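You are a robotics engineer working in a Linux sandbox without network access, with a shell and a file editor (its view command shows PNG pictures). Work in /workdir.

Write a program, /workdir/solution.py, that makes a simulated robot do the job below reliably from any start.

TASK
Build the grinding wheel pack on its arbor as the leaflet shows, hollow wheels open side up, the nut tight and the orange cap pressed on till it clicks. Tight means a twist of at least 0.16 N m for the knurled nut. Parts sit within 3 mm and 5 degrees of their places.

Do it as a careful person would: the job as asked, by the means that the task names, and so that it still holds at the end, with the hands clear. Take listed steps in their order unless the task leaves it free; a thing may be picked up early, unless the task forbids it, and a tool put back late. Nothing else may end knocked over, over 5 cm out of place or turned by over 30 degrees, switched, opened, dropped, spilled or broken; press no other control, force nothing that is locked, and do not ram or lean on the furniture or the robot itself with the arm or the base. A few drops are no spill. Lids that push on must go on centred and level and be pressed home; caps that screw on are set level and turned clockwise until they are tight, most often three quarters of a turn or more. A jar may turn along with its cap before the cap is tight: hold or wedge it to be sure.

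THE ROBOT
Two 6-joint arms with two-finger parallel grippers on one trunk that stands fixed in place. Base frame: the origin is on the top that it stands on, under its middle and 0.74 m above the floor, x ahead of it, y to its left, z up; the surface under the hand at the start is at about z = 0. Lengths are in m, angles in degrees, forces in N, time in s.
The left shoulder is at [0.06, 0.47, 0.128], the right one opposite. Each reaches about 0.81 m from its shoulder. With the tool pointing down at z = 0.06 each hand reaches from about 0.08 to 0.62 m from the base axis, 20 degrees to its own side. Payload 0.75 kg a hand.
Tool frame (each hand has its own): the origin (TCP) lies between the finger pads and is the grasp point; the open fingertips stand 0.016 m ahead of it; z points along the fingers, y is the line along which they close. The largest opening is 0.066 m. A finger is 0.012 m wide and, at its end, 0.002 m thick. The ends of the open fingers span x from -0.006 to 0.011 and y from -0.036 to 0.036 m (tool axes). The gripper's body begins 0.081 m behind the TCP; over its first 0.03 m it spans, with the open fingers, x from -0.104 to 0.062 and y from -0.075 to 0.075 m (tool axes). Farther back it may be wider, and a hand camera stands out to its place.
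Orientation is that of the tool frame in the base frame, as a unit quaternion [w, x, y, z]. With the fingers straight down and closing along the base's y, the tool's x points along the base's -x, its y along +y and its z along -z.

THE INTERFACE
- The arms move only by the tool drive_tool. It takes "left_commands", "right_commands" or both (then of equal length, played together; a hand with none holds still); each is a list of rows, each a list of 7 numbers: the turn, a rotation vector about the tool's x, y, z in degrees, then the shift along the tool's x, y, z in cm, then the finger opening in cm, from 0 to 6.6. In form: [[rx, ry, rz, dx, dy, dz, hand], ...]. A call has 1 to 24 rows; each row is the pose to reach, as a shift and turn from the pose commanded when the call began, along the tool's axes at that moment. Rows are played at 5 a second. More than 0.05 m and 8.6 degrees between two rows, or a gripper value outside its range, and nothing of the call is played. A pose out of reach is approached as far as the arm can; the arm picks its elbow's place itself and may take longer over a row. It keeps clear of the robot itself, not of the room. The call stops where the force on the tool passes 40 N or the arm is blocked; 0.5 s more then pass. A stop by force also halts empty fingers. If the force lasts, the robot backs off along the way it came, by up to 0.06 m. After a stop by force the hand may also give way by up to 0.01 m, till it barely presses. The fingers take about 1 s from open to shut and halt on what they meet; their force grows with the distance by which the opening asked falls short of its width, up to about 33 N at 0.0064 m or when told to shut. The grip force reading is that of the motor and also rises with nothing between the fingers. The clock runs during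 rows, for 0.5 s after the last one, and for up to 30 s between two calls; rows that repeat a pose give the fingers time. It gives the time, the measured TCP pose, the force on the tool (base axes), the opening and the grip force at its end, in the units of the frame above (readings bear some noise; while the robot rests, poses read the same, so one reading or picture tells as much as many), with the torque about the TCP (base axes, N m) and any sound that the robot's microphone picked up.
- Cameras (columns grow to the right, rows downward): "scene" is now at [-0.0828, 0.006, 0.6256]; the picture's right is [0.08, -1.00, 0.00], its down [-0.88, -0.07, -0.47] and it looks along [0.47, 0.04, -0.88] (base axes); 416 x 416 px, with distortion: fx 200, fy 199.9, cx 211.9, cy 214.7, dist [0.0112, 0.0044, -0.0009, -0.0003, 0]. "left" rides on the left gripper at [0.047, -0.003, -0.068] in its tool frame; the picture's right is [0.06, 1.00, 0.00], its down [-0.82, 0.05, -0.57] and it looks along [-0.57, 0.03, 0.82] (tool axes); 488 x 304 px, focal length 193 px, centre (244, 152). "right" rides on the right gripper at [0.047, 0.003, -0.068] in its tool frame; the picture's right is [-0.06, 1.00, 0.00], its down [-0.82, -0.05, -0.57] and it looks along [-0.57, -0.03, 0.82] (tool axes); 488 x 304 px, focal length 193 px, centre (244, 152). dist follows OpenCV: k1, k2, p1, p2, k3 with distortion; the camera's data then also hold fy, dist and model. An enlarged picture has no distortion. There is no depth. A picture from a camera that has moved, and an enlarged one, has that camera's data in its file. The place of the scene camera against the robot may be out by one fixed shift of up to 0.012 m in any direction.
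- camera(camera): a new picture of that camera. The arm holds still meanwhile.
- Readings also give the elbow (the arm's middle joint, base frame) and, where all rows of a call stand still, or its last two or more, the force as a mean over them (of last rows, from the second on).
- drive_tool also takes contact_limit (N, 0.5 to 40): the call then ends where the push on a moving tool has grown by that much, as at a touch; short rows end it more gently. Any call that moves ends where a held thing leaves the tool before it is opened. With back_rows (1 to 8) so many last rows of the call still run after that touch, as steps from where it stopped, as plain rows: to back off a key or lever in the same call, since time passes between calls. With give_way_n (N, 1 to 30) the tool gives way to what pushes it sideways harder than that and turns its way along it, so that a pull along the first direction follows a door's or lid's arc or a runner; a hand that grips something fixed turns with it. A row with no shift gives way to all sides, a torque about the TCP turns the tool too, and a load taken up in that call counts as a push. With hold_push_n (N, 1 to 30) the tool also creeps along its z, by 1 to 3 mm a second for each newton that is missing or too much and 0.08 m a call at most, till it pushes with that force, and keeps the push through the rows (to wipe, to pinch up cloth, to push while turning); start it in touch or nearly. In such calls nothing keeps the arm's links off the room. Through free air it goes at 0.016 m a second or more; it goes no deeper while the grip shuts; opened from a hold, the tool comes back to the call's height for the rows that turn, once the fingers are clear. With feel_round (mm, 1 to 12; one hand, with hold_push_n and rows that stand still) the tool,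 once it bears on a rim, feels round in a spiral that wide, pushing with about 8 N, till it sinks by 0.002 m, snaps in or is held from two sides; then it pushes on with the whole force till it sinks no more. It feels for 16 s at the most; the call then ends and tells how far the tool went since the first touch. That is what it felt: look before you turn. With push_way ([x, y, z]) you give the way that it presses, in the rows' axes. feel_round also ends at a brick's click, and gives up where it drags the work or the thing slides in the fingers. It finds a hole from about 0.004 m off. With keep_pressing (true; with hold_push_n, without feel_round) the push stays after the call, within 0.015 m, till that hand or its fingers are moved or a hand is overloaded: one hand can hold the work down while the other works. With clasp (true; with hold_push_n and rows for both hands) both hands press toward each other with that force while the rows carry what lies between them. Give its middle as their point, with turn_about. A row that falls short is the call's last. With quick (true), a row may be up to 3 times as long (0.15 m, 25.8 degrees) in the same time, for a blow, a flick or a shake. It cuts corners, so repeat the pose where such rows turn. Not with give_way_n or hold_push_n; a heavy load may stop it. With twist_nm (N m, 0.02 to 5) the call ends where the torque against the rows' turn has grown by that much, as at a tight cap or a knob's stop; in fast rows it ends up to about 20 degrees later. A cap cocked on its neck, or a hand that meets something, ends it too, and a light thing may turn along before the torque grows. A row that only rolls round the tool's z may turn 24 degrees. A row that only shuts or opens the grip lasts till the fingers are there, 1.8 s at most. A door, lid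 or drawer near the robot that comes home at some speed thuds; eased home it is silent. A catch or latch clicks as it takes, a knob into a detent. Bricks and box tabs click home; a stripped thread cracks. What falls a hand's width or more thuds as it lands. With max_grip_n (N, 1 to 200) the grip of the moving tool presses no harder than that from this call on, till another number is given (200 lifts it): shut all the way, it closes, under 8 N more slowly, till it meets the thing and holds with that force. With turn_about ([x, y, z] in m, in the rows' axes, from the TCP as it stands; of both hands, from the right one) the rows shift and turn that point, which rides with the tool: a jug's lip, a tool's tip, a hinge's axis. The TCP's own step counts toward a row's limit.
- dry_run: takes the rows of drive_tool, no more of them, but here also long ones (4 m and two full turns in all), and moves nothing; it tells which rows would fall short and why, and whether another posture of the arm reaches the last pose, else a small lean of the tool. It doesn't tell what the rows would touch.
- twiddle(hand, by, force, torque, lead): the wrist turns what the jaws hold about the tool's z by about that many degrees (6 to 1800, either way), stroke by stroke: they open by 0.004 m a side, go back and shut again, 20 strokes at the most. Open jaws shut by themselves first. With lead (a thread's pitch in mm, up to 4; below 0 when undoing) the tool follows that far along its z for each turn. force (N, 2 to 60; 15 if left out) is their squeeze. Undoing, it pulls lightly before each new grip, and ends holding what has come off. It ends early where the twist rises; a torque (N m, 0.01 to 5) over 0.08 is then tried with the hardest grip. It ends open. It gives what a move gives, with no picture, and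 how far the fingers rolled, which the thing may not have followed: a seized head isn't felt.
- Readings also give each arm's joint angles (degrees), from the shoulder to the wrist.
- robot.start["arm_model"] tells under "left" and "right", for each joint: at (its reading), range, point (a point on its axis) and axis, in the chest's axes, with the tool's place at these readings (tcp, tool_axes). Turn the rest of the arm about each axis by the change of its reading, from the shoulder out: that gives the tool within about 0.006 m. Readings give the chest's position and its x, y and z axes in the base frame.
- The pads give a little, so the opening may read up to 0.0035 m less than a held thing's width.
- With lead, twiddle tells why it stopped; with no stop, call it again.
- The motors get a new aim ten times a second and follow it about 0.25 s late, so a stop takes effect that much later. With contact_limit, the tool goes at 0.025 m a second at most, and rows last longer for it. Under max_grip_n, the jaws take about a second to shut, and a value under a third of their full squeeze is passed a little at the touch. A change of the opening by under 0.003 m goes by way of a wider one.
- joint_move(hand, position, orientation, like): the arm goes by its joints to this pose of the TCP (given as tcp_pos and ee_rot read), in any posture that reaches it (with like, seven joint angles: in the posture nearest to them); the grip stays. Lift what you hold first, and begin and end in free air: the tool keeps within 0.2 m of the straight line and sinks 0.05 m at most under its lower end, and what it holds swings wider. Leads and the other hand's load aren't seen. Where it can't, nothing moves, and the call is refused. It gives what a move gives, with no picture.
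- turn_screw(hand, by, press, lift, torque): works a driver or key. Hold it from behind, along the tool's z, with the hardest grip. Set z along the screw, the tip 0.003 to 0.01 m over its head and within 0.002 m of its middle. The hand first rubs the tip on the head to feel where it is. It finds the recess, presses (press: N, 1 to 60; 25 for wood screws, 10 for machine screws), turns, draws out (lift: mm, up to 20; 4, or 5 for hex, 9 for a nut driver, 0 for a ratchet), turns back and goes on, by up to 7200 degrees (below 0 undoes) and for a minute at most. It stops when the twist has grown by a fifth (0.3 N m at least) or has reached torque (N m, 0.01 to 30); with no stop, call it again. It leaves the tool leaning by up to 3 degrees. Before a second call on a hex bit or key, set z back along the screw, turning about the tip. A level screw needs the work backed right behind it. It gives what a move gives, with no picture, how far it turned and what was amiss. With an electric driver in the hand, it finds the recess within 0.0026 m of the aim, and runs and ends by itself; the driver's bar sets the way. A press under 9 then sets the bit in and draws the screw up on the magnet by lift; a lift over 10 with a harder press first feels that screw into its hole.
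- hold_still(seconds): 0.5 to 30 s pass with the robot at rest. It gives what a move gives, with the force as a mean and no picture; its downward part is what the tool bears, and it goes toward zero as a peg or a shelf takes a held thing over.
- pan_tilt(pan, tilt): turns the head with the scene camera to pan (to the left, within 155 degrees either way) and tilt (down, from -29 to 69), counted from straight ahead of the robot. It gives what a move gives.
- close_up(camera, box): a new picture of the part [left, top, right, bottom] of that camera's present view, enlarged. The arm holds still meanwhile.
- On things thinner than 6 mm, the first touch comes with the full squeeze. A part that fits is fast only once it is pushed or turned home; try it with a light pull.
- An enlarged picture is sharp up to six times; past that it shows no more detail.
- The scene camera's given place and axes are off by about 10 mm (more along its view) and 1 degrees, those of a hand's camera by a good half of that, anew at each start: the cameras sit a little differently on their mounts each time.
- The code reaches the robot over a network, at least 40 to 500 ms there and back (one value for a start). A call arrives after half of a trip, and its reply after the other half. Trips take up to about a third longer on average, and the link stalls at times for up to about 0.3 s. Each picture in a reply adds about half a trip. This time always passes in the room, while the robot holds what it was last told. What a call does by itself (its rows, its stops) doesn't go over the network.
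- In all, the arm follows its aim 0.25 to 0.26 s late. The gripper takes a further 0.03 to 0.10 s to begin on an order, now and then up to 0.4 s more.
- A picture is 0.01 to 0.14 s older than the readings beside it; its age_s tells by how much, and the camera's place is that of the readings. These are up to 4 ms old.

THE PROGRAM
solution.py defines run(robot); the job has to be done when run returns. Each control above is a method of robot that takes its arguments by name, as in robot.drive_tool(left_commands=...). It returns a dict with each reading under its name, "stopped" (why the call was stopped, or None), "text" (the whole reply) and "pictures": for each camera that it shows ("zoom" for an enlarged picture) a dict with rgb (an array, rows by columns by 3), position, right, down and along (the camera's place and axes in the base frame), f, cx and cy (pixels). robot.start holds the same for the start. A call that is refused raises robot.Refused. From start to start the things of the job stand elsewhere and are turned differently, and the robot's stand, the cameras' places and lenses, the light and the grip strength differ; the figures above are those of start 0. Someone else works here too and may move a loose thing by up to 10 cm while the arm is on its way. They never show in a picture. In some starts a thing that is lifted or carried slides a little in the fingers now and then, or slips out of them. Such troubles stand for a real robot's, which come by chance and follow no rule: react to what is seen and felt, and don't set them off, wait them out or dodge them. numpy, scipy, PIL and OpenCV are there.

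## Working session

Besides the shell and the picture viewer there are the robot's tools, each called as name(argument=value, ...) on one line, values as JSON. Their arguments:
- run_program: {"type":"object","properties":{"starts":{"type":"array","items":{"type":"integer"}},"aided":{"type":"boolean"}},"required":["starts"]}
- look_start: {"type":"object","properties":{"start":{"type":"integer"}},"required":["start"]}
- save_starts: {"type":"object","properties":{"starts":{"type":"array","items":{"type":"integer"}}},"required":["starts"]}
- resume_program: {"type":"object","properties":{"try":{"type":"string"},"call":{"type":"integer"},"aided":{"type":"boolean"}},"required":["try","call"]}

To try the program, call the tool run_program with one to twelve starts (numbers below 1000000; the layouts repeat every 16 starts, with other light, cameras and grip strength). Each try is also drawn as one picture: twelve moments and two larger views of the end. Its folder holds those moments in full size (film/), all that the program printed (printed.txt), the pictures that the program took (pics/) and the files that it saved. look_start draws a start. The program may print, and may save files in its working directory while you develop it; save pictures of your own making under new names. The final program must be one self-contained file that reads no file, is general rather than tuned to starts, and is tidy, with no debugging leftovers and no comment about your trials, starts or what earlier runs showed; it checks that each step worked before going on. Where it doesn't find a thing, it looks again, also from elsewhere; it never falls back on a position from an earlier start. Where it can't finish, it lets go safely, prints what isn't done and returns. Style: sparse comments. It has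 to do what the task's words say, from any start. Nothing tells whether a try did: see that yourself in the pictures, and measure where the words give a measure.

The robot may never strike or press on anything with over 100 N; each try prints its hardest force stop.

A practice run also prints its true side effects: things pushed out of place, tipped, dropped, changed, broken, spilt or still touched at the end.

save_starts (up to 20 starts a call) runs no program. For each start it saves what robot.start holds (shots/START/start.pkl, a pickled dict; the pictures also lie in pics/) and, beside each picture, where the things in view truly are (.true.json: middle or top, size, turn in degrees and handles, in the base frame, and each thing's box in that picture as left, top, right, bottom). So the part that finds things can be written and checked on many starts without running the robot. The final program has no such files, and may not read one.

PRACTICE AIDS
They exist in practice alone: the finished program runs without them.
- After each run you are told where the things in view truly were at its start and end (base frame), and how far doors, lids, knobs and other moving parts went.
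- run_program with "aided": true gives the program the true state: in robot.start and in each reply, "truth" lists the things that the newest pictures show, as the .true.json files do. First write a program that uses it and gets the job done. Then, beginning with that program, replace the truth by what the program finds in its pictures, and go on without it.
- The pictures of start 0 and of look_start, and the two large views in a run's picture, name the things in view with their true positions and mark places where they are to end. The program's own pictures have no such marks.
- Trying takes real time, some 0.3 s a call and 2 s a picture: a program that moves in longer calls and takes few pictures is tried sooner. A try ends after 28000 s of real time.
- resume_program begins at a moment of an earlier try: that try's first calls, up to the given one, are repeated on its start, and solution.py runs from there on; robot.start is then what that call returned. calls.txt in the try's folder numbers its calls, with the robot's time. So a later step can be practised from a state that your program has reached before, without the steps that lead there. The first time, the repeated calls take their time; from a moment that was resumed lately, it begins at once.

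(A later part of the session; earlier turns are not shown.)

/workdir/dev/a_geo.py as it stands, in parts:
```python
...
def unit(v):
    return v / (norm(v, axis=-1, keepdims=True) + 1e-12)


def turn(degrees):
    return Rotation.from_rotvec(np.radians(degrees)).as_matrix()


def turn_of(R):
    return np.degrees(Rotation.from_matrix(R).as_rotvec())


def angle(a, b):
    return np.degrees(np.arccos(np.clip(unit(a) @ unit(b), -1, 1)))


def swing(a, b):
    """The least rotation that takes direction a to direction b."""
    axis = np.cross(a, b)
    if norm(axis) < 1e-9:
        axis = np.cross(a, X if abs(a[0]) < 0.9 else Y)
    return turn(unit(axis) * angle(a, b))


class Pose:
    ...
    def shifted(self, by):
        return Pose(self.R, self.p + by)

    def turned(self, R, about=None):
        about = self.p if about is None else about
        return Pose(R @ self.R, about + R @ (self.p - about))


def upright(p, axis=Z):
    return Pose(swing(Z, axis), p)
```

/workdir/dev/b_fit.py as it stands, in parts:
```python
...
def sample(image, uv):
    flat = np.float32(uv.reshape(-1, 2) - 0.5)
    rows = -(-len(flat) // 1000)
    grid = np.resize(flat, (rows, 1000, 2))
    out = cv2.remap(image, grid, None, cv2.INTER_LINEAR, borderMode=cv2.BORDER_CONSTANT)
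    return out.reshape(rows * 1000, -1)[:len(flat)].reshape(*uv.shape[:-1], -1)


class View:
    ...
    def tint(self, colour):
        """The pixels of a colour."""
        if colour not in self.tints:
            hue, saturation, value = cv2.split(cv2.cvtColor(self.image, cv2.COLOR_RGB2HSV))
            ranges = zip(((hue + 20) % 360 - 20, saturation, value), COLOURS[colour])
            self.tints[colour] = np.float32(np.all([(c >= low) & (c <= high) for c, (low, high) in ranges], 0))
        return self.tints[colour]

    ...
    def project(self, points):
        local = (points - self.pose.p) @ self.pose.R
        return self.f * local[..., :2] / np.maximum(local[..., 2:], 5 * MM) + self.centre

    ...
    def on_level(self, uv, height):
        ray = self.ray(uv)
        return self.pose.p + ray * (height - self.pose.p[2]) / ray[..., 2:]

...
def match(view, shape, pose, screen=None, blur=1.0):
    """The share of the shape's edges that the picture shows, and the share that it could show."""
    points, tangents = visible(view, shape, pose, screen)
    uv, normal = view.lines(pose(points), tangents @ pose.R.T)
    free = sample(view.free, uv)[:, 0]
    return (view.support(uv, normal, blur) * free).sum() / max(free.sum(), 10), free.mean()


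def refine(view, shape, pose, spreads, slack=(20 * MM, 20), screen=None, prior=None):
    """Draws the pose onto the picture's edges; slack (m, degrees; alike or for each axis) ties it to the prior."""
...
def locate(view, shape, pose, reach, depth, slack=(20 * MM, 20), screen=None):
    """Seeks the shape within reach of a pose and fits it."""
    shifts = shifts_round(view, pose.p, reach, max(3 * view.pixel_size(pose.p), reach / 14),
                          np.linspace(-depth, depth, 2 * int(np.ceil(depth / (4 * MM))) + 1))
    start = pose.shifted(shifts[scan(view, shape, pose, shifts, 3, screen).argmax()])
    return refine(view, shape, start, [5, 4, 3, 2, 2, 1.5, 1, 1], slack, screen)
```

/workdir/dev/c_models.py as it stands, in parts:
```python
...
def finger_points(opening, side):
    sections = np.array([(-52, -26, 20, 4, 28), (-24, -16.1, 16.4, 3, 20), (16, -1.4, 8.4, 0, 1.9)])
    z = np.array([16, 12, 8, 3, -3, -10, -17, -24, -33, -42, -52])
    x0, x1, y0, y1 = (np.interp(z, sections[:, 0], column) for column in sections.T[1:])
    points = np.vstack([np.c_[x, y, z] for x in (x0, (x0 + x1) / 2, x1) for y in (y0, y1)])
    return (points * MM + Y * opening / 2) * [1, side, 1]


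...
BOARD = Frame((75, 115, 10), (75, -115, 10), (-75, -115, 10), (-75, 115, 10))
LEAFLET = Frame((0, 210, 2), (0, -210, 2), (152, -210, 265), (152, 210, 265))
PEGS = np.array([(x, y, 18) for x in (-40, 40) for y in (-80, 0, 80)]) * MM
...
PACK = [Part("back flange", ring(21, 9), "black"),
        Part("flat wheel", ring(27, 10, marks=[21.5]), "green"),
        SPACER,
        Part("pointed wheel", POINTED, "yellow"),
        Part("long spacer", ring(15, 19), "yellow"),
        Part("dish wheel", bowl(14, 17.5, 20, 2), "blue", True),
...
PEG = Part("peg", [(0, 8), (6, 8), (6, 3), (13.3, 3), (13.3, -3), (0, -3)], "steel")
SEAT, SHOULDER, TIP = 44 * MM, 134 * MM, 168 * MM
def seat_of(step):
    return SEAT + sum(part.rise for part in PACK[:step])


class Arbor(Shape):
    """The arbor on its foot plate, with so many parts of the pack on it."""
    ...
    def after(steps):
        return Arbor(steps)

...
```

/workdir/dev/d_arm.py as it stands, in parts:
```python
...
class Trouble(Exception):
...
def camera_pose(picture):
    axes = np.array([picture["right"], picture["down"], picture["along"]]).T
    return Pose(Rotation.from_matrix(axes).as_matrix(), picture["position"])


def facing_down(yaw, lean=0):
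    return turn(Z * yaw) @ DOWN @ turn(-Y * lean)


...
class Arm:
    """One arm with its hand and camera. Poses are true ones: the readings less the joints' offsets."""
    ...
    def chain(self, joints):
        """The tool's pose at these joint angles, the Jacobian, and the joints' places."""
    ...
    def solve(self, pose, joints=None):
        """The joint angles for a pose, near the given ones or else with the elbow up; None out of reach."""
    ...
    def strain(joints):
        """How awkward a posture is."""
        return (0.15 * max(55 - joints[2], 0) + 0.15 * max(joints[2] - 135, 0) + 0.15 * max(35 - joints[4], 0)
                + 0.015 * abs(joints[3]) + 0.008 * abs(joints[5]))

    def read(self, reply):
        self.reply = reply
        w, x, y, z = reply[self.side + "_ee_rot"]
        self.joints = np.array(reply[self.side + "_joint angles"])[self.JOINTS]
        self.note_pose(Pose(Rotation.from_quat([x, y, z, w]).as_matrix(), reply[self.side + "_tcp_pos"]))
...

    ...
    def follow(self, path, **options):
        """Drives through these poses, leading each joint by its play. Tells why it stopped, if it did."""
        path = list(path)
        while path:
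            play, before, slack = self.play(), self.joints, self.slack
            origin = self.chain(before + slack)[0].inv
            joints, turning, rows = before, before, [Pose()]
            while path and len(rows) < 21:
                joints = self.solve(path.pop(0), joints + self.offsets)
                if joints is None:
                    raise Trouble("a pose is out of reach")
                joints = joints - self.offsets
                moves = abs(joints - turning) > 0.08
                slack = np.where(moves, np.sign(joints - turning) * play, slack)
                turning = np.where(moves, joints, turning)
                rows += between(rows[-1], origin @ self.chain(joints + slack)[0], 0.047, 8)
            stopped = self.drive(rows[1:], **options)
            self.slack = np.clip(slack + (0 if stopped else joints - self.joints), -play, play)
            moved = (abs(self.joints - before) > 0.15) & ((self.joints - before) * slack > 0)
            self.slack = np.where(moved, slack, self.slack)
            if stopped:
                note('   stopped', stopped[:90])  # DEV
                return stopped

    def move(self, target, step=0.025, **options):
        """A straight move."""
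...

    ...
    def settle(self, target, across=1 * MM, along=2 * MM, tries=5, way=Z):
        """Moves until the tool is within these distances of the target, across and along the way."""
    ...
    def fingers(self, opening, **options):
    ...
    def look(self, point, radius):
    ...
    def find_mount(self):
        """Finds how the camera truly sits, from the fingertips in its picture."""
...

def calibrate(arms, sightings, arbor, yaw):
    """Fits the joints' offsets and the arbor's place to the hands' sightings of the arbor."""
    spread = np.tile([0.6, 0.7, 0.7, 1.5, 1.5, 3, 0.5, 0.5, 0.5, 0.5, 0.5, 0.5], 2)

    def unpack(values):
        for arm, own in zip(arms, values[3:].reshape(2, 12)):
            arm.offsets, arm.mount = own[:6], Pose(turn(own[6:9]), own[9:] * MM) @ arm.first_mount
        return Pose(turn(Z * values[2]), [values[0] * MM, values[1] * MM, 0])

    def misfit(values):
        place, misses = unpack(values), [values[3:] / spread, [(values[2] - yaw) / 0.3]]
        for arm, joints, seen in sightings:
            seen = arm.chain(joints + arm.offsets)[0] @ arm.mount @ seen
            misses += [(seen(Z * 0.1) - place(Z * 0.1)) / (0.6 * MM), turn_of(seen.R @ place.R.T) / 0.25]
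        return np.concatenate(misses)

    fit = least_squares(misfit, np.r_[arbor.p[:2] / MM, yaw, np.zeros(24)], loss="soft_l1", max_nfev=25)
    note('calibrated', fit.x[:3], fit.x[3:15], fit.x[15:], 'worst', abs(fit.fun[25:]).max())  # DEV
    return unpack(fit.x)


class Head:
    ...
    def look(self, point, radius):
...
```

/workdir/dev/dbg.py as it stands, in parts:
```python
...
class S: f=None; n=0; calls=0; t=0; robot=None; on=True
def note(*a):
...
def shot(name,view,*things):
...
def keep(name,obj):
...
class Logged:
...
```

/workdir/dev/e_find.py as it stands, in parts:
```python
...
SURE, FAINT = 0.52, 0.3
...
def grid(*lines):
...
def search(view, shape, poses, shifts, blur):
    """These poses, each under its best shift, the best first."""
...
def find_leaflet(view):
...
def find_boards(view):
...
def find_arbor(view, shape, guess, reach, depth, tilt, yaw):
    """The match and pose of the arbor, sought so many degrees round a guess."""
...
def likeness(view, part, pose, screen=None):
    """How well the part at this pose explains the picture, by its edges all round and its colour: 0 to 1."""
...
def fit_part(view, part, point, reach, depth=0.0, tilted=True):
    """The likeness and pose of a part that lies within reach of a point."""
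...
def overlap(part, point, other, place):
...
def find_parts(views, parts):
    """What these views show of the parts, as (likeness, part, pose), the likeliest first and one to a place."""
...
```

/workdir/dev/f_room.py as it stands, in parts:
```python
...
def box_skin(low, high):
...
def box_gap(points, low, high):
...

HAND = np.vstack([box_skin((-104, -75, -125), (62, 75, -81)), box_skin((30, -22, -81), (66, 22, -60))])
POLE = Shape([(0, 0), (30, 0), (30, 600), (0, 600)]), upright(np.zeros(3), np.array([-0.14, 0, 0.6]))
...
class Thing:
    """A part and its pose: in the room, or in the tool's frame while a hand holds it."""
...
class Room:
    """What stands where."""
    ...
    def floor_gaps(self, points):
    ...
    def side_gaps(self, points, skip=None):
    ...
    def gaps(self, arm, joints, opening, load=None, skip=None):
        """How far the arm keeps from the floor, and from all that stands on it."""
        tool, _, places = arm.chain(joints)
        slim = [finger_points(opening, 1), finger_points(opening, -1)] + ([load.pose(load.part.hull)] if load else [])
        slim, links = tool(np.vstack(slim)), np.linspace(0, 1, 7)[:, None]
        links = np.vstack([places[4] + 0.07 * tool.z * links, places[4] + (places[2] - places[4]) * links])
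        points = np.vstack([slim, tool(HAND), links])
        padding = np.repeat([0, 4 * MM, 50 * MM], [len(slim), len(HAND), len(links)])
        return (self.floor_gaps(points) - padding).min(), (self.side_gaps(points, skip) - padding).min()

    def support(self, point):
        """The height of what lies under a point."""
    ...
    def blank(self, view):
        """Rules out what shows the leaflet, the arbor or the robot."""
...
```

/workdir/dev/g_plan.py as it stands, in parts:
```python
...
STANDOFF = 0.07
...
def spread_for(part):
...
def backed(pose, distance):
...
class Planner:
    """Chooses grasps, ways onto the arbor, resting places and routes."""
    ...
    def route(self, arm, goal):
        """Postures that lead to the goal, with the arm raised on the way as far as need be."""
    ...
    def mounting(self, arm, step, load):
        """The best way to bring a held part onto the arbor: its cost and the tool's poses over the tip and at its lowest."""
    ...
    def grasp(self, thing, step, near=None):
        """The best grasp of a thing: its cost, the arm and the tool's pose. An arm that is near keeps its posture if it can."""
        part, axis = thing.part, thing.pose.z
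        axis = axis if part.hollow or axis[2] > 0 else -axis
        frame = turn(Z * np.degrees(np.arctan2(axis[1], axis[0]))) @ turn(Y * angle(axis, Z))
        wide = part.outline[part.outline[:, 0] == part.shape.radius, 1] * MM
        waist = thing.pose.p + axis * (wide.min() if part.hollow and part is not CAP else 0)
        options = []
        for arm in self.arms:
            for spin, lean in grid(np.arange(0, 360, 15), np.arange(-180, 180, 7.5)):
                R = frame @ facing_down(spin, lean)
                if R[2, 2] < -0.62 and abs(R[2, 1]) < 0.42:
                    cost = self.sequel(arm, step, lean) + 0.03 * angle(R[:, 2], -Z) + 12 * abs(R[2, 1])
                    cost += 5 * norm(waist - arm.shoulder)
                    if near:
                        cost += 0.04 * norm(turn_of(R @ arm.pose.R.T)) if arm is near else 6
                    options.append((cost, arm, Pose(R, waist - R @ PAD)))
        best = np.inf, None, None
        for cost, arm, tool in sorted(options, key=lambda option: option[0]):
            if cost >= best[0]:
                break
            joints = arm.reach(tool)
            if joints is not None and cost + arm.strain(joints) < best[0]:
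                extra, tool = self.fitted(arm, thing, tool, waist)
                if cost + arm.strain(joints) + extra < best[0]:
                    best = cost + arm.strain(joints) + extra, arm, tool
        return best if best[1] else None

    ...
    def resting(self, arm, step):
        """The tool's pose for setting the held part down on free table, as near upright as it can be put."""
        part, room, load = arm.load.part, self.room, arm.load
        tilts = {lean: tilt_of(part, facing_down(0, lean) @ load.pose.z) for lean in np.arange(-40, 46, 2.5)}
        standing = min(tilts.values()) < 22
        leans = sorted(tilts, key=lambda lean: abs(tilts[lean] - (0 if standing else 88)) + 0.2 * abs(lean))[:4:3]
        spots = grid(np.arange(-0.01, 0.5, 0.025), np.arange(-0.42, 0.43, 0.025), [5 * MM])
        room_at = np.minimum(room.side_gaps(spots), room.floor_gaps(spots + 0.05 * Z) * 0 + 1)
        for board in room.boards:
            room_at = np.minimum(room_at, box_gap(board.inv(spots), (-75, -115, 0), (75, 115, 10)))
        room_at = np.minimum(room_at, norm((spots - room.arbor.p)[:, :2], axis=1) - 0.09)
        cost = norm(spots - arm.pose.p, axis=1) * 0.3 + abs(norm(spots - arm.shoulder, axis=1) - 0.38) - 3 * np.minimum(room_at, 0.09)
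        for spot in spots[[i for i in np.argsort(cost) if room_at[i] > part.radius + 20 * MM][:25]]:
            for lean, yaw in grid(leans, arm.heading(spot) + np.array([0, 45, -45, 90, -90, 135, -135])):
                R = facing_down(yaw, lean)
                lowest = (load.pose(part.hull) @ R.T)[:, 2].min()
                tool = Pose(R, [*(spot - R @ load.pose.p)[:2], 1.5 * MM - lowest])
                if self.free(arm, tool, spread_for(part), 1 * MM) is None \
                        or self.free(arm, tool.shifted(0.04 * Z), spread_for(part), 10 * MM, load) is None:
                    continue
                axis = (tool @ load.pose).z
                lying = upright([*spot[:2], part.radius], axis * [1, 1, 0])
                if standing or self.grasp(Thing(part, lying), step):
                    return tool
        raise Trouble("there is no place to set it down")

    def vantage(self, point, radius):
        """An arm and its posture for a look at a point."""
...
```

View /workdir/tmp/o.jpg

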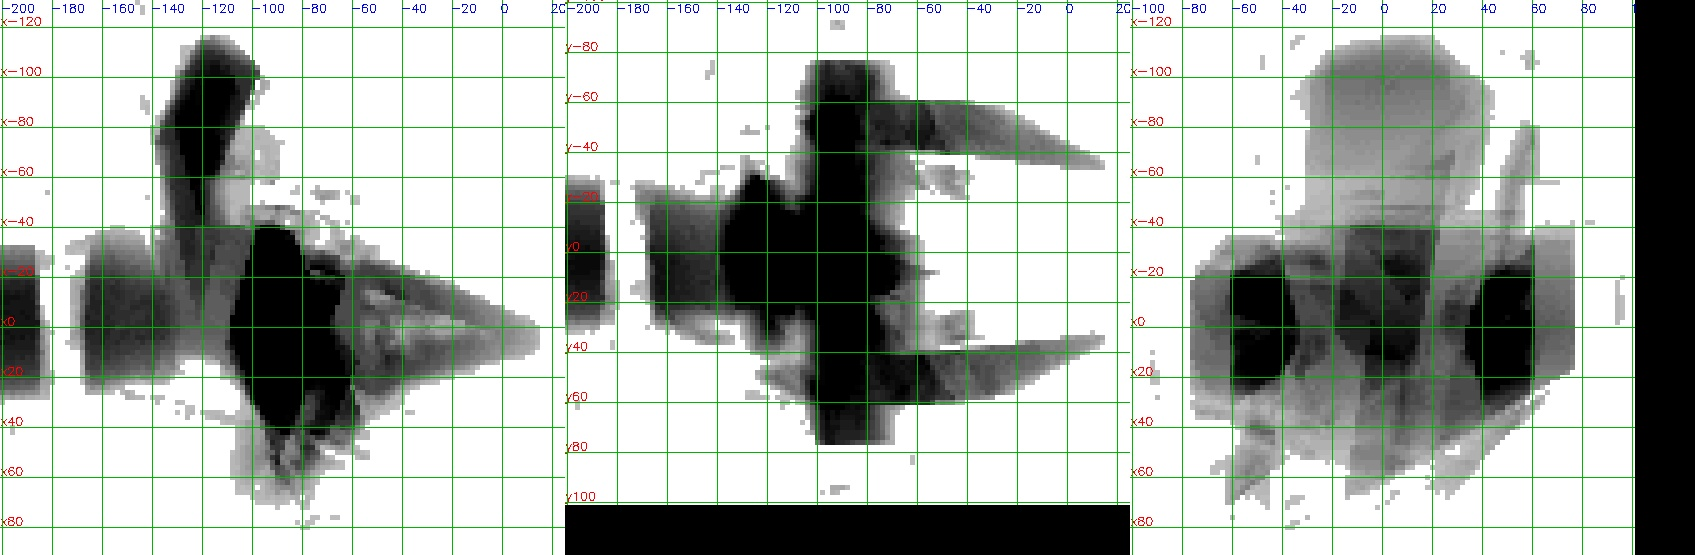

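```bash
cd /workdir && python3 - <<'E'
s=open('dev/f_room.py').read()
s=s.replace('''HAND = np.vstack([box_skin((-104, -75, -125), (62, 75, -81)), box_skin((30, -22, -81), (66, 22, -60))])''','''HAND = np.vstack([box_skin((-41, -75, -106), (37, 75, -81)), box_skin((-116, -28, -140), (-41, 28, -98)),
                  box_skin((36, -13, -90), (64, 13, -64)), box_skin((-41, -25, -175), (24, 25, -106))])''')
s=s.replace("[places[4] + 0.07 * tool.z * links, places[4] + (places[2] - places[4]) * links]","[places[4] + 0.03 * tool.z * links[::3], places[4] + (places[2] - places[4]) * links]")
s=s.replace("50 * MM]","45 * MM]")
open('dev/f_room.py','w').write(s)
s=open('dev/c_models.py').read()
s=s.replace("[(-52, -26, 20, 4, 28),","[(-72, -31, 28, 4, 28), (-52, -26, 26, 4, 28),").replace("-42, -52])","-42, -52, -62, -72])")
open('dev/c_models.py','w').write(s)
s=open('dev/d_arm.py').read()
s=s.replace("joints[2] - 135","joints[2] - 142")
open('dev/d_arm.py','w').write(s)
s=open('dev/g_plan.py').read()
s=s.replace("cost += 5 * norm(waist - arm.shoulder)","cost += 5 * norm(waist - arm.shoulder) + (lean < 0)")
s=s.replace("room_at = np.minimum(room.side_gaps(spots), room.floor_gaps(spots + 0.05 * Z) * 0 + 1)","room_at = room.side_gaps(spots)")
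open('dev/g_plan.py','w').write(s)
E
cat > dev/h_job.py <<'E'
from g_plan import *  # DEV

TILES = grid([0.0, 0.22, 0.44], [0.39, 0.13, -0.13, -0.39], [0.01])


class Job:
    def __init__(self, robot):
        self.robot, self.room, self.step = robot, Room(), 0
        self.arms, self.head = [Arm(robot, side) for side in ("left", "right")], Head(robot)
        self.plan = Planner(self.room, self.arms)
        self.away, self.doubted = list(self.arms), []

    # Moving about

    def travel(self, arm, goal):
        if goal is None:
            raise Trouble("a pose is out of reach")
        for other in self.away[:]:
            if other is not arm and self.room.arbor:
                self.park(other)
        if arm not in self.away:
            self.away.append(arm)
        if arm.follow(arm.chain(joints)[0] for joints in self.plan.route(arm, goal)):
            raise Trouble("the arm was stopped on its way")

    def park(self, arm):
        if arm in self.away:
            self.travel(arm, arm.reach(Pose(facing_down(0), [0.27, arm.sign * 0.46, 0.22])))
            self.away.remove(arm)

    def withdraw(self, arm, distance=0.05, skip=None):
        """Draws the hand back the way that keeps it clearest of things."""
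        start, options = arm.pose, []
        for way in (Z, unit(Z - start.z), -start.z):
            joints = [arm.solve(start.shifted(way * distance * share), arm.posture) for share in (0.15, 0.3, 0.5, 0.75, 1)]
            if joints[-1] is not None and joints[-1][2] > 15:
                gaps = [min(self.room.gaps(arm, j, arm.opening, arm.load, skip)) for j in joints]
                options.append((np.minimum(gaps, 6 * MM).sum() + 0.01 * gaps[-1], start.shifted(way * distance)))
        if not options:
            return self.withdraw(arm, 0.7 * distance, skip)
        return arm.move(max(options, key=lambda option: option[0])[1])

    # Finding things

    def set_up(self):
        """Finds the arbor and tunes the cameras and arms on it."""
        for arm in self.arms:
            self.park(arm)
            if not any(arm.find_mount() for _ in range(2)):
                raise Trouble("a hand camera doesn't show its fingers")
        shape = self.room.stack
        view = self.head.look(np.array([0.22, 0, 0.03]), 0.19)
        shifts = grid(np.arange(-0.06, 0.06, 0.003), np.arange(-0.14, 0.14, 0.003), [-0.03, 0, 0.03])
        for guess in search(view, shape, [Pose(p=[x, 0, 0]) for x in (0.12, 0.22, 0.32)], shifts, 2):
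            view = self.head.look(guess(Z * 0.07), 0.1)
            score, seen = find_arbor(view, shape, guess, 0.012, 0.03, 0, 40)
            note('scene arbor', score, seen.p / MM, turn_of(seen.R))  # DEV
            if score > 0.45:
                break
        else:
            raise Trouble("the arbor isn't to be seen")
        yaw, sightings = turn_of(seen.R)[2], []
        self.room.arbor = Pose(turn(Z * yaw), view.on_level(view.project(seen.p), 0))
        for arm in self.arms:
            count, heading = 0, arm.heading(self.room.arbor.p)
            for roll, lean, short in ((0, 0, 0.05), (60, 25, 0), (-60, 5, 0.02), (0, 30, 0.02), (30, 10, 0.06), (-30, 20, 0.03)):
                point = self.room.arbor(Z * 0.225) - turn(Z * heading) @ X * short
                postures = (arm.reach(Pose(facing_down(heading, lean + more) @ turn(Z * roll), point)) for more in range(0, 25, 5))
                self.travel(arm, next((joints for joints in postures if joints is not None), None))
                view = arm.look(self.room.arbor(Z * 0.09), 0.075)
                score, pose = find_arbor(view, shape, self.room.arbor, *((0.02, 0.008, 0, 0) if count else (0.035, 0.016, 4, 4)))
                note('  sighting', arm.side, score, pose.p / MM, turn_of(pose.R)); shot('arbor', view, (shape, pose))  # DEV
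                if score > 0.52:
                    sightings.append((arm, arm.joints, view.pose.inv @ pose))
                    self.room.arbor = calibrate(self.arms, sightings, self.room.arbor, yaw)
                    count += 1
                if count == 3:
                    break
            if count < 2:
                raise Trouble("a hand camera doesn't show the arbor")
        self.head.error = self.room.arbor @ seen.inv
        self.survey()

    def survey(self):
        """Looks over the whole table with the head."""
        for arm in self.arms:
            self.park(arm)
        room, view = self.room, self.head.look(np.array([0.3, 0, 0.06]), 0.46)
        room.leaflet = find_leaflet(view)
        room.boards = find_boards(view)
        room.pegs = [peg for board in room.boards for peg in board(PEGS) if sample(view.tint("wood"), view.project(peg[None])) < 0.5]
        note('leaflet', room.leaflet.p / MM, match(view, LEAFLET, room.leaflet)[0], 'boards', [b.p / MM for b in room.boards], len(room.pegs))  # DEV
        views = [room.blank(self.head.look(point, 0.16)) for point in TILES]
        room.things = []
        self.take_note(find_parts(views, PACK[self.step:]))

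    def take_note(self, fits):
        room = self.room
        for score, part, pose in fits:
            if sum(thing.part is part for thing in room.things) < PACK[self.step:].count(part) \
                    and not any(overlap(part, pose.p, thing.part, thing.pose.p) for thing in room.things) \
                    and sum(kind is part and norm(point - pose.p) < 0.015 for kind, point in self.doubted) < 2:
                room.things.append(Thing(part, pose))
                note('  found', part.name, score, pose.p / MM, angle(pose.z, Z))  # DEV

    def seek(self, parts):
        """Looks with the hands for what the head can't see: first round the arbor and the pole, then all over."""
        room = self.room
        behind = unit((room.arbor.p - camera_pose(self.head.lens).p) * [1, 1, 0])
        points = [room.arbor.p + turn(Z * way) @ behind * out for way, out in ((0, 0.07), (0, 0.14), (90, 0.07), (-90, 0.07), (180, 0.07))]
        for point in [*points, *grid([0.0, 0.14, 0.28, 0.42], [0.08, -0.08, 0.22, -0.22, 0.36, -0.36], [0])]:
            if all(any(thing.part is part for thing in room.things) for part in parts):
                return
            spot = self.plan.vantage(point + 0.01 * Z, 0.02)
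            if spot:
                self.travel(*spot)
                view = room.blank(spot[0].look(point + 0.01 * Z, 0.09))
                shot('seek', view)  # DEV
                self.take_note(find_parts([view], PACK[self.step:]))

    def find(self, part):
        def known():
            return [thing for thing in self.room.things if thing.part is part]

        if not known():
            self.survey()
        if not known():
            self.seek([part])
        if not known():
            self.doubted = []
            raise Trouble("it isn't to be seen")
        return known()[0]

    def rested(self, view, part, pose):
        """A part that lies about level on something is put exactly so."""
        height = self.room.support(pose.p) + part.height / 2
        if min(angle(pose.z, Z), angle(pose.z, -Z)) < 7 and abs(pose.p[2] - height) < 5 * MM:
            level = upright(view.on_level(view.project(pose.p), height), Z * np.sign(pose.z[2]))
            return refine(view, part.shape, level, [2, 1.5, 1, 1], (np.array([20, 20, 0.15]) * MM, 0.2))
        return pose

    def inspect(self, arm, thing):
        """Takes a first close look at a thing and at the boards beside it."""
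        part, room = thing.part, self.room
        view = arm.look(thing.pose.p, part.radius + 0.035)
        score, pose = fit_part(view, part, thing.pose.p, 0.02, 8 * MM)
        rivals = [other for other in {*PACK, PEG} if other is not part and other.colour == part.colour]
        rival = max([0] + [fit_part(view, other, pose.p, 8 * MM, 16 * MM, False)[0] for other in rivals])
        note('  inspect', part.name, score, 'rival', rival, (pose.p - thing.pose.p) / MM, angle(pose.z, Z)); shot('far', view, (part.shape, pose))  # DEV
        if score < max(FAINT, rival - 0.03):
            self.doubted.append((part, thing.pose.p))
            room.things.remove(thing)
            raise Trouble("it isn't where it was seen")
        for i, board in enumerate(room.boards):
            if box_gap(board.inv(pose.p[None]), (-75, -115, 0), (75, 115, 30))[0] < 0.03:
                room.boards[i] = refine(view, BOARD, board, [10, 6, 3, 2], (np.array([3, 3, 0.05]) * MM, [0.02, 0.02, 0.5]))
        thing.pose = self.rested(view, part, pose)

    def track(self, arm, thing, reach):
        part = thing.part
        view = arm.look(thing.pose.p, part.radius + 0.015)
        pose = self.rested(view, part, locate(view, part.shape, thing.pose, reach, 0, (5 * MM, 6)))
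        score = likeness(view, part, pose)
        note('  track', score, (pose.p - thing.pose.p) / MM, angle(pose.z, thing.pose.z)); shot('near', view, (part.shape, pose))  # DEV
        if score < 0.8 * FAINT:
            self.room.things.remove(thing)
            raise Trouble("it has gone from its place")
        thing.pose = pose

    def check_load(self, arm):
        """Makes sure of the held part, and of how it sits in the fingers. Gives the picture."""
        load, part = arm.load, arm.load.part
        if arm.opening < 0.5 * min(2 * part.radius, part.height):
            arm.load = None
            raise Trouble("it slipped out of the fingers")
        expected = arm.pose @ load.pose
        view = arm.look(expected.p - 0.01 * Z, 0.045)
        pose = refine(view, part.shape, expected, [4, 3, 2, 1.5, 1, 1], (0.6 * MM, 1))
        score = likeness(view, part, pose)
        other, moved = fit_part(view, part, expected.p, 10 * MM, 4 * MM, score < 0.45)
        moved = refine(view, part.shape, moved, [2, 1.5, 1, 1], (5 * MM, 10))
        note('  in hand', score, (arm.pose.inv @ pose).p / MM, angle(pose.z, expected.z), 'free', other, (arm.pose.inv @ moved).p / MM, angle(moved.z, expected.z), 'was', load.pose.p / MM, arm.opening / MM)  # DEV
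        if other > score + 0.05:
            score, pose = other, moved
        shot('held', view, (part.shape, pose))  # DEV
        load.pose = arm.pose.inv @ pose
        return view, score

    # Handling parts

    def pick(self, thing, step):
        """Lifts a thing; gives the arm that holds it."""
        part, arm = thing.part, None
        for _ in range(4):
            choice = self.plan.grasp(thing, step, arm)
            if not choice:
                if arm:
                    raise Trouble("the fingers can't get at it")
                spot = self.plan.vantage(thing.pose.p, part.radius)
                if not spot:
                    raise Trouble("the hands can't get at it")
                arm = spot[0]
                self.travel(*spot)
            else:
                cost, chosen, grip = choice
                standoff = backed(grip, STANDOFF)
                note('  grasp', cost, chosen.side, 'lean', angle(grip.z, -Z), angle(grip.z, -thing.pose.z), chosen.reach(grip))  # DEV
                if chosen is arm and norm(arm.pose.p - standoff.p) < 0.025 and norm(turn_of(arm.pose.R @ grip.R.T)) < 12:
                    break
                arm = chosen
                self.travel(arm, arm.reach(standoff))
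            self.inspect(arm, thing)
        else:
            raise Trouble("it gives no steady picture")
        arm.aim = spread_for(part)
        arm.move(backed(grip, 0.028))
        for reach in (10 * MM, 4 * MM):
            before = thing.pose.p
            self.track(arm, thing, reach)
            grip = grip.shifted((thing.pose.p - before) * [1, 1, 0.5])
            if reach > 5 * MM:
                arm.settle(backed(grip, 0.024), 1.5 * MM, 5 * MM, 2, grip.z)
                if arm.move(backed(grip, 2 * MM), 0.008, contact_limit=22):
                    note('   touch', (arm.pose.p - grip.p) / MM)  # DEV
        arm.settle(grip, 1.2 * MM, 1.5 * MM, 3)
        note('  at grip', (arm.pose.p - grip.p) / MM, arm.force)  # DEV
        if norm(arm.pose.p - grip.p) > 4 * MM:
            raise Trouble("the fingers don't get round it")
        arm.fingers(0)
        held = arm.pose.inv @ thing.pose
        note('  shut', arm.opening / MM, held.p / MM)  # DEV
        if abs(arm.opening + 1.5 * MM - 2 * part.radius) > 4 * MM:
            arm.fingers(spread_for(part))
            self.room.things.remove(thing)
            raise Trouble("the fingers didn't get hold of it")
        self.room.things.remove(thing)
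        arm.load = Thing(part, Pose(swing(held.z, held.z * [1, 0, 1]) @ held.R, held.p * [1, 0, 1]))
        arm.move(arm.pose.shifted(0.014 * Z))
        self.withdraw(arm, 0.03)
        self.check_load(arm)
        return arm

    def set_down(self, arm, step):
        part, tool = arm.load.part, self.plan.resting(arm, step)
        self.travel(arm, arm.reach(tool.shifted(0.04 * Z)))
        arm.move(tool.shifted(6 * MM * Z))
        arm.move(tool, 0.004, contact_limit=15)
        arm.settle(tool, 3 * MM, 1.5 * MM, 1)
        thing = Thing(part, arm.pose @ arm.load.pose)
        note('  set down', thing.pose.p / MM, angle(thing.pose.z, Z), arm.force)  # DEV
        self.let_go(arm, spread_for(part))
        self.room.things.insert(0, thing)
        self.withdraw(arm, 0.06, thing)
        self.inspect(arm, thing)

    def let_go(self, arm, opening):
        arm.fingers(opening)
        arm.load = None

    def thread_on(self, arm):
        """Brings the held part over the arbor's tip and down, and lets it go. False if it is held too awkwardly."""
        part, room, offset = arm.load.part, self.room, np.zeros(3)
        for attempt in range(5):
            way = self.plan.mounting(arm, self.step, arm.load)
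            if not way:
                return False
            if norm(arm.pose.p - way[1].p) > 0.015 or norm(turn_of(arm.pose.R @ way[1].R.T)) > 8:
                self.travel(arm, arm.reach(way[1]))
            arm.settle(way[1].shifted(offset), 2 * MM, 3 * MM, 2)
            view, score = self.check_load(arm)
            held = arm.pose @ arm.load.pose
            seen = refine(view, room.stack, room.arbor, [4, 3, 2, 1.5, 1, 1], (np.array([3, 3, 0.5]) * MM, 0.1), (part.shape, held))
            offset = (seen(Z * TIP) - room.arbor(Z * TIP)) * [1, 1, 0]
            note('  arbor offset', offset / MM, match(view, room.stack, seen, (part.shape, held))); shot('over', view, (room.stack, seen, (part.shape, held)))  # DEV
            lean = swing(held.z * np.sign(held.z[2]), Z)
            if norm(turn_of(lean)) > 8:
                continue
            top = arm.pose.turned(lean, held.p).shifted(room.arbor(Z * (TIP + part.height / 2 + 5 * MM)) + offset - held.p)
            low = top.shifted(Z * ((way[2] @ arm.load.pose).p[2] - (top @ arm.load.pose).p[2]))
            arm.settle(top, 0.7 * MM, 2.5 * MM, 4)
            note('  over tip', (arm.pose.p - top.p) / MM, arm.force)  # DEV
            for _ in range(3):
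                before = arm.pose.p
                stopped = arm.move(low, 0.008, contact_limit=18)
                note('  lowered', (arm.pose.p - low.p) / MM, arm.force, arm.opening / MM)  # DEV
                if not stopped or norm(arm.pose.p - before) < 2 * MM or arm.opening < part.radius:
                    break
            foot = (arm.pose @ arm.load.pose).p[2] - part.height / 2
            if foot < TIP - 6 * MM or arm.opening < part.radius:
                self.let_go(arm, 2 * part.radius + 5 * MM)
                return True
            arm.move(top.shifted(7 * MM * Z))
        raise Trouble("it doesn't go over the arbor's tip")

    def height_on_arbor(self, arm):
        """How well the part of this step shows on the arbor, and how far above its seat."""
        part, room = PACK[self.step], self.room
        seat = seat_of(self.step) + part.height / 2
        view = arm.look(room.arbor(Z * seat), 0.05)
        screen, fits = (room.stack, room.arbor), []
        for height in np.arange(seat - 12 * MM, TIP + 8 * MM, 1.5 * MM):
            pose = Pose(p=room.arbor(Z * height))
            fits.append((match(view, part.shape, pose, screen, 2)[0], height))
        fits = [refine(view, part.shape, Pose(p=room.arbor(Z * height)), [3, 2, 1.5, 1, 1], (np.array([1, 1, 5]) * MM, 1), screen)
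                for _, height in sorted(fits)[-4:] + [(0, seat)]]
        score, pose = max(((likeness(view, part, pose, screen), pose) for pose in fits), key=lambda fit: fit[0])
        note('  on arbor', score, (pose.p - room.arbor(Z * seat)) / MM, angle(pose.z, Z), 'at seat', likeness(view, part, fits[-1], screen)); shot('seated', view, (part.shape, pose, screen))  # DEV
        return score, pose.p[2] - seat

    def leave_arbor(self, arm):
        arm.move(arm.pose.shifted(Z * max(TIP + 0.03 - arm.pose.p[2], 0.02)))

    def fit_on(self):
        part = PACK[self.step]
        for _ in range(4):
            arm = self.pick(self.find(part), self.step)
            if self.thread_on(arm):
                self.leave_arbor(arm)
                self.height_on_arbor(arm)
                return
            self.set_down(arm, self.step)
        raise Trouble("it can't be got into a good grip")

    def recover(self):
        for arm in self.arms:
            if arm.load and arm.opening > 5 * MM:
                self.set_down(arm, self.step)
            arm.load = None
            if arm in self.away:
                if arm.opening < 5 * MM:
                    arm.fingers(0.03)
                self.withdraw(arm)
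        self.survey()

    def build(self, last=len(PACK)):
        while self.step < last:
            note('STEP', self.step, PACK[self.step].name)  # DEV
            for left in range(5, -1, -1):
                try:
                    self.fit_on()
                    break
                except Trouble as trouble:
                    note('TROUBLE', trouble)  # DEV
                    if not left:
                        raise
                    self.recover()
            self.step += 1
            self.room.stack = Arbor.after(self.step)
E
cat > solution.py <<'E'
import sys; sys.path.insert(0,'/workdir/dev')
from h_job import *
from dbg import Logged, save_job
def run(robot):
    job=Job(Logged(robot)); job.set_up(); job.seek(PACK); job.build(10); save_job(job)
E
cat >> dev/dbg.py <<'E'
def save_job(job):
    st=dict(step=job.step,arbor=job.room.arbor,leaflet=job.room.leaflet,boards=job.room.boards,pegs=job.room.pegs,err=job.head.error,
            things=[(t.part.name,t.pose) for t in job.room.things],away=[a.side for a in job.away],
            arms=[dict(offsets=a.offsets,mount=a.mount,first_mount=a.first_mount,slack=a.slack,aim=a.aim,reply={k:v for k,v in a.reply.items() if k!='pictures'},joints=a.joints) for a in job.arms],calls=S.calls)
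    keep('job',st); note('saved')
def load_job(robot,run):
    import glob,h_job as J
    st=pickle.load(open(sorted(glob.glob(run+'/keep/*_job.pkl'))[-1],'rb')); robot.start=load(run)[0][2]; job=J.Job(robot); r=job.room
    job.step=st['step']; r.arbor,r.leaflet,r.boards,r.pegs,job.head.error=st['arbor'],st['leaflet'],st['boards'],st['pegs'],st['err']; r.stack=J.Arbor.after(job.step)
    r.things=[J.Thing(next(p for p in J.PACK if p.name==n),P) for n,P in st['things']]; job.away=[a for a in job.arms if a.side in st['away']]
    for a,d in zip(job.arms,st['arms']):
        for k,v in d.items(): setattr(a,k,v)
        a.read(a.reply); a.joints=d['joints']
    return job
E
(OMP_NUM_THREADS=1 python3 tmp/t7.py 1 5 8 > tmp/a.txt 2>&1 & OMP_NUM_THREADS=1 python3 tmp/t7.py 13 15 > tmp/b.txt 2>&1; wait); cut -c1-200 tmp/a.txt tmp/b.txt
```

```text
start 1 [167.  -8.   0.]
  back flange    2.9 r psi -0 toolz 0 [ 70.   7. 121.   0.  52.  10.] hold [ 3. -0.  9.] drop 37 [77. 24. 63.  0. 93. -0.]
  flat wheel     2.6 l psi -0 toolz 0 [ 72.   8. 120.  -0.  52.  -4.] hold [3. 0. 9.] drop 27 [77. 28. 56. -0. 96. -0.]
  short spacer   4.4 l psi -0 toolz 0 [ 39.  -3. 134.   0.  49.   9.] hold [ 3.  0. 13.] drop 13 [77. 28. 55. -0. 97. -0.]
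  pointed wheel  1.9 l psi -0 toolz 0 [ 52.   5. 124.   0.  51.   7.] hold [3. 0. 9.] drop 7 [77. 28. 56. -0. 96. -0.]
  long spacer    13.0 l psi 0 toolz 0 [ 85.  30.  85.  -0.  64. -65.] hold [ 3.  0. 15.] drop -0 [77. 29. 53. -0. 98. -0.]
  dish wheel     3.6 l psi 30 toolz 15 [ 48. -11. 147. -13.  56. 142.] hold [ 5. -0. 13.] drop -0 [77.  6. 92. -0. 51. -0.]
  short spacer   4.5 r psi -0 toolz 0 [ 51.   0. 129.  -0.  50. -39.] hold [ 3. -0. 13.] drop 4 [77. 24. 62.  0. 94. -0.]
  cup wheel      2.4 r psi -0 toolz 0 [60. 29. 87.  0. 63. -0.] hold [ 3. -0. 15.] drop -0 [77. 24. 60.  0. 96. -0.]
  clamp collar   1.9 l psi -0 toolz 0 [ 64.  -3. 135.  -0.  49.   4.] hold [3. 0. 9.] drop 15 [77. 28. 56. -0. 96. -0.]
  knurled nut    1.8 r psi -0 toolz 0 [ 92.   9. 122.   0.  49.   2.] hold [ 3. -0.  9.] drop -0 [77. 24. 61.  0. 94. -0.]
  orange cap     2.7 r psi -0 toolz 0 [ 45.  -5. 138.  -0.  47. -15.] hold [ 3. -0. 11.] drop 0 [77. 24. 61.  0. 94. -0.]
  time 22
start 5 [275. -12.   0.]
  knurled nut    11.3 r psi 38 toolz 38 [ 49.  22. 108.  53.  40. -95.] hold [ 5. -0. 11.] drop -0 [65.  5. 96. -0. 41. -0.]
  time 21
start 8 [118. -11.   0.]
  orange cap     41.9 r psi 142 toolz 39 [104.  13. 128. -62.  42. -60.] hold [ 1.  0. 12.] REGRASP [ 242. -152.   22.] tilt 97 [  39.   11.  134.   75.   42. -129.]
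  time 16
start 13 [269. -10.   0.]
  back flange    3.1 r psi 7 toolz 7 [ 65.   4. 126.  -1.  43.   5.] hold [3. 0. 9.] drop 36 [66. 25. 61. -0. 86. -0.]
  flat wheel     3.8 l psi 7 toolz 7 [ 69.  17. 106.  -6.  51.  42.] hold [3. 0. 9.] drop 26 [66. 30. 54.  0. 89. -0.]
  short spacer   4.8 l psi 7 toolz 7 [ 49.  -7. 139.  -1.  41.   4.] hold [ 4.  0. 13.] drop 12 [66. 30. 53.  0. 90. -0.]
  pointed wheel  2.5 l psi 7 toolz 7 [ 52.   6. 123.   1.  43.  -9.] hold [3. 0. 9.] drop 6 [66. 30. 54.  0. 89. -0.]
  long spacer    3.4 r psi 23 toolz 1 [53. 27. 92.  1. 62. 39.] hold [3. 0. 9.] drop 2 [66. 14. 80. -0. 63. -0.]
  dish wheel     3.8 l psi -30 toolz 9 [ 65.  -6. 139.  -0.  56.  -1.] hold [ 1.  0. 13.] drop -0 [ 55.  25.  66.  29.  80. 106.]
  short spacer   5.0 r psi 7 toolz 7 [ 45.   5. 124.  -0.  44.   0.] hold [ 4. -0. 13.] drop 4 [66. 25. 60. -0. 87. -0.]
  cup wheel      2.9 r psi 15 toolz 15 [  46.   -7.  142.    9.   58. -154.] hold [ 5.  0. 15.] drop -0 [66. 19. 69. -0. 76. -0.]
  clamp collar   2.7 l psi 7 toolz 7 [ 67.   4. 126.  -1.  43.   8.] hold [ 3. -0.  9.] drop 15 [66. 30. 54.  0. 89. -0.]
  knurled nut    10.2 r psi 38 toolz 38 [  46.   28.   98.   47.   53. -103.] hold [ 5. -0. 11.] drop -0 [66.  5. 96. -0. 41. -0.]
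  orange cap     4.1 r psi 7 toolz 7 [ 36.  19. 107.  -1.  47.   7.] hold [ 3. -0. 11.] drop 0 [66. 25. 60. -0. 87. -0.]
  time 21
start 15 [266.  -8.   0.]
  orange cap     45.1 r psi 142 toolz 39 [ 49.  25. 108.  58.  22.  99.] hold [ 1. -0. 12.] REGRASP [ 363. -278.   22.] tilt 97 [  11.   10.  136.   76.   42. -130.]
  time 16
```

run_program(starts=[6])

```text
start 6: the program crashed; ended at 87 s after 58 calls; force stops 0; side effects: none; picture: runs/015_start6/film.png
truly, at the start (base frame, m): back flange middle [0.157, -0.093, 0.023], turned -87.0 degrees; flat grinding wheel middle [0.194, 0.194, 0.023], turned -93.0 degrees; short spacer middle [0.283, 0.349, 0.023], turned -93.0 degrees; pointed grinding wheel middle [0.279, 0.269, 0.023], turned -93.0 degrees; long spacer middle [0.386, 0.165, 0.01], turned -102.0 degrees; dish grinding wheel middle [0.411, 0.281, 0.007], turned 148.0 degrees; short spacer middle [0.24, -0.169, 0.023], turned -87.0 degrees; cup grinding wheel middle [0.367, 0.01, 0.01], turned 89.0 degrees; clamp collar middle [0.199, 0.274, 0.023], turned -93.0 degrees; knurled nut middle [0.111, -0.2, 0.01], turned 12.0 degrees; thread cap middle [0.379, -0.065, 0.008], turned -60.0 degrees; peg board middle [0.239, 0.272, 0.012], turned -93.0 degrees; work shorts middle [0.139, -0.702, 0.032], its own corners (two of the hem, then the upper outer ends) [[0.095, -0.694, 0.001], [0.105, -0.807, 0.001], [0.214, -0.816, 0.006], [0.235, -0.695, 0.002]], the middle of its top edge [0.172, -0.777, 0.001], 19% lying open; wheel pack leaflet middle [0.567, 0.01, 0.133], turned -93.0 degrees; peg board middle [0.2, -0.171, 0.012], turned -87.0 degrees
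truly, at the end (base frame, m): back flange middle [0.267, 0.041, 0.134], turned -38.0 degrees; flat grinding wheel middle [0.194, 0.194, 0.023], turned -93.0 degrees; short spacer middle [0.283, 0.349, 0.023], turned -93.0 degrees; pointed grinding wheel middle [0.279, 0.269, 0.023], turned -93.0 degrees; long spacer middle [0.386, 0.165, 0.01], turned -102.0 degrees; dish grinding wheel middle [0.411, 0.281, 0.007], turned 148.0 degrees; short spacer middle [0.24, -0.169, 0.023], turned -87.0 degrees; cup grinding wheel middle [0.367, 0.01, 0.01], turned 89.0 degrees; clamp collar middle [0.199, 0.274, 0.023], turned -93.0 degrees; knurled nut middle [0.111, -0.2, 0.01], turned 12.0 degrees; thread cap middle [0.379, -0.065, 0.008], turned -60.0 degrees; peg board middle [0.239, 0.272, 0.012], turned -93.0 degrees; peg board middle [0.2, -0.171, 0.012], turned -87.0 degrees; wheel pack leaflet middle [0.567, 0.01, 0.133], turned -93.0 degrees; shipping label middle [0.425, 0.805, 0.075], turned -90.0 degrees; label feeder middle [0.451, 0.805, 0.038], turned -90.0 degrees
Traceback (most recent call last):
  File "solution.py", line 5, in run
    job=Job(Logged(robot)); job.set_up(); job.seek(PACK); job.build(10); save_job(job)
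                                                          ~~~~~~~~~^^^^
  File "/workdir/dev/h_job.py", line 340, in build
    self.fit_on()
    ~~~~~~~~~~~^^
  File "/workdir/dev/h_job.py", line 319, in fit_on
    self.height_on_arbor(arm)
    ~~~~~~~~~~~~~~~~~~~~^^^^^
  File "/workdir/dev/h_job.py", line 303, in height_on_arbor
    fits.append((match(view, part.shape, pose, screen, 2)[0], height))
                 ~~~~~^^^^^^^^^^^^^^^^^^^^^^^^^^^^^^^^^^^
  File "/workdir/dev/b_fit.py", line 201, in match
    free = sample(view.free, uv)[:, 0]
           ~~~~~~^^^^^^^^^^^^^^^
  File "/workdir/dev/b_fit.py", line 15, in sample
    out = cv2.remap(image, grid, None, cv2.INTER_LINEAR, borderMode=cv2.BORDER_CONSTANT)
cv2.error: OpenCV(4.12.0) /io/opencv/modules/imgproc/src/imgwarp.cpp:1703: error: (-215:Assertion failed) !_map1.empty() in function 'remap'
```

```bash
cd /workdir && cut -c1-190 runs/015_start6/out.txt; ls runs/015_start6/dbg
```

```text
[2 3s] mount left [-1.3 -6.7 -2.2] [ 0.3 -0.2  0.2] 0.91
[4 5s] mount right [1.2 5.5 4.9] [-0.5  0.  -0.2] 0.89
[6 5s] scene arbor 0.58 [249.7  40.8   6.5] [-0.9  0.9  0.4]
[8 9s]   sighting left 0.64 [274.4  37.2   1.7] [ 0.8 -1.7 -1.7]
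[8 9s] calibrated [265.2  32.9   0.4] [-0.1  0.1  0.1  1.7 -0.2  2.1  0.1 -0.  -0.  -0.   0.   0. ] [-0. -0.  0.  0.  0.  0.  0. -0. -0. -0. -0.  0.] worst 0.1
[10 13s]   sighting left 0.62 [263.   31.6   1. ] [-0.3 -0.1  0.4]
[10 13s] calibrated [267.9  36.1   0.3] [-0.7  0.1  0.1  1.7  0.   1.3  0.2 -0.1 -0.   0.4 -0.1  0.1] [-0. -0. -0. -0.  0.  0.  0. -0.  0.  0.  0.  0.] worst 0.74
[13 19s]   sighting left 0.64 [268.4  36.6  -0.7] [-0.1  0.   0.3]
[13 19s] calibrated [267.2  36.8   0.3] [-0.6  0.   0.2  1.7  0.   1.5  0.2 -0.1 -0.   0.7 -0.1  0.1] [-0. -0. -0. -0.  0. -0. -0.  0. -0. -0. -0.  0.] worst 0.79
[16 27s]   sighting right 0.61 [268.7  38.2  -0.2] [-0.9 -0.1  0.8]
[16 27s] calibrated [270.2  40.5   0.5] [-1.1 -0.3  0.6  1.7  0.   1.1  0.2 -0.2 -0.   0.8  0.   0.1] [-0.3 -0.1  0.2  0.3 -0.3  0.1 -0.1 -0.5  0.   0.1 -0.   0.1] worst 0.77
[18 31s]   sighting right 0.57 [272.4  36.9  -0.6] [-0.6 -0.3  0.3]
[18 31s] calibrated [269.4  41.5   0.4] [-1.1 -0.5  0.9  1.7 -0.   1.1  0.2 -0.2 -0.   0.8  0.1  0.1] [-0.  -0.1  0.2  0.1 -0.7  0.6 -0.3  0.   0.   0.5 -0.   0.1] worst 1.24
[21 37s]   sighting right 0.64 [269.3  41.5   0.6] [-0.2 -0.2  0.2]
[21 37s] calibrated [269.   41.6   0.3] [-1.1 -0.6  1.   1.7 -0.   1.1  0.2 -0.2 -0.   0.8  0.1  0.1] [-0.1 -0.   0.1  0.2 -0.6  0.5 -0.3 -0.1  0.   1.   0.1  0.1] worst 0.84
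[23 42s] leaflet [473.7  17.5   0.3] 0.82 boards [array([236.4, 270.4,   0. ]), array([ 201. , -168.2,    0. ])] 11
[35 42s]   found cup wheel 0.67 [367.3  12.3  12.4] 0.35
[35 42s]   found dish wheel 0.62 [407.8 281.1  12.4] 1.05
[35 42s]   found short spacer 0.61 [288.7 355.3  14.3] 1.31
[35 42s]   found long spacer 0.61 [384.5 166.1  13.7] 0.94
[35 42s]   found short spacer 0.59 [ 247.2 -169.1   15. ] 1.03
[35 42s]   found pointed wheel 0.57 [283.2 273.7  15.6] 0.52
[35 42s]   found orange cap 0.57 [376.3 -61.7  15.8] 1.73
[35 42s]   found back flange 0.57 [161.7 -92.6  15.9] 1.88
[35 42s]   found flat wheel 0.56 [197.3 197.   16.7] 0.84
[35 42s]   found clamp collar 0.55 [202.2 277.7  15.6] 0.97
[35 42s]   found knurled nut 0.42 [ 112.1 -196.5   16.1] 1.23
[35 42s] STEP 0 back flange
[35 42s]   grasp 7.6 right lean 13.2 15.0 [ 80.7  13.7 113.3 -15.9  48.1  75.6]
[37 61s]   inspect back flange 0.5 rival 0.15 [-3.3  0.9  4.5] 1.07
[37 61s]   grasp 4.85 right lean 14.98 15.0 [ 81.9  12.6 115.  -17.9  46.   70.7]
[39 63s]   track 0.3 [-0.5 -0.2 -0. ] 0.02
[41 65s]   track 0.28 [-0.2  0.  -0. ] 0.03
[42 66s]    settle [0.3 0.1 0.8] [ 0.3 -0.1  0.2] [ 1.   7.1 -0.8]
[42 66s]   at grip [0.3 0.1 0.8] [ 1.   7.1 -0.8]
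[43 67s]   shut 40.2 [ 2.8 -0.6 10.4]
[46 69s]   in hand 0.4 [ 2.5 -0.  10.8] 0.43 free 0.47 [ 1.6  0.4 12.9] 1.64 was [ 2.8 -0.  10.4] 40.2
[48 74s]    settle [ 0.4 -1.7 -5.5] [-0.9  0.1  0.1] [ 6.3 10.9  2.9]
[49 75s]    settle [-0.2 -0.1 -2. ] [ 0.1 -0.1  0. ] [ 0.1  0.5 -3.7]
[50 75s]   in hand 0.43 [ 1.8 -0.  12.8] 0.42 free 0.48 [ 1.8  0.2 12.6] 1.32 was [ 1.6  0.4 12.9] 40.2
[50 75s]   arbor offset [ 0.1 -0.1  0. ] (np.float64(0.581241427042823), np.float32(0.4682949))
[51 76s]    settle [ 1.2 -0.5 -0.7] [-0.2 -0.2  0.1] [0.4 0.8 2.9]
[52 77s]    settle [-1.9 -1.4  0. ] [0.  0.3 0. ] [ 5.8 11.   2.6]
[53 77s]    settle [-0.5 -0.3  0. ] [-0.3 -0.1 -0. ] [ -3.6 -10.5  -4.7]
[53 77s]   over tip [-0.5 -0.3  0. ] [ -3.6 -10.5  -4.7]
[54 82s]    stopped stopped in row 10 (right hand): the force on the tool changed by as much as was asked; the
[54 82s]   lowered [ 1.   0.8 52.1] [-2.8 -5.8 -4.2] 40.0
[55 84s]    stopped stopped in row 5 (right hand): the force on the tool changed by as much as was asked; the 
[55 84s]   lowered [ 0.8 -0.  50.6] [-2.8 -4.4 -4.2] 40.0
0008_arbor.jpg
0010_arbor.jpg
0013_arbor.jpg
0016_arbor.jpg
0018_arbor.jpg
0021_arbor.jpg
0037_far.jpg
0039_near.jpg
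0041_near.jpg
0046_held.jpg
0050_held.jpg
0050_over.jpg
```

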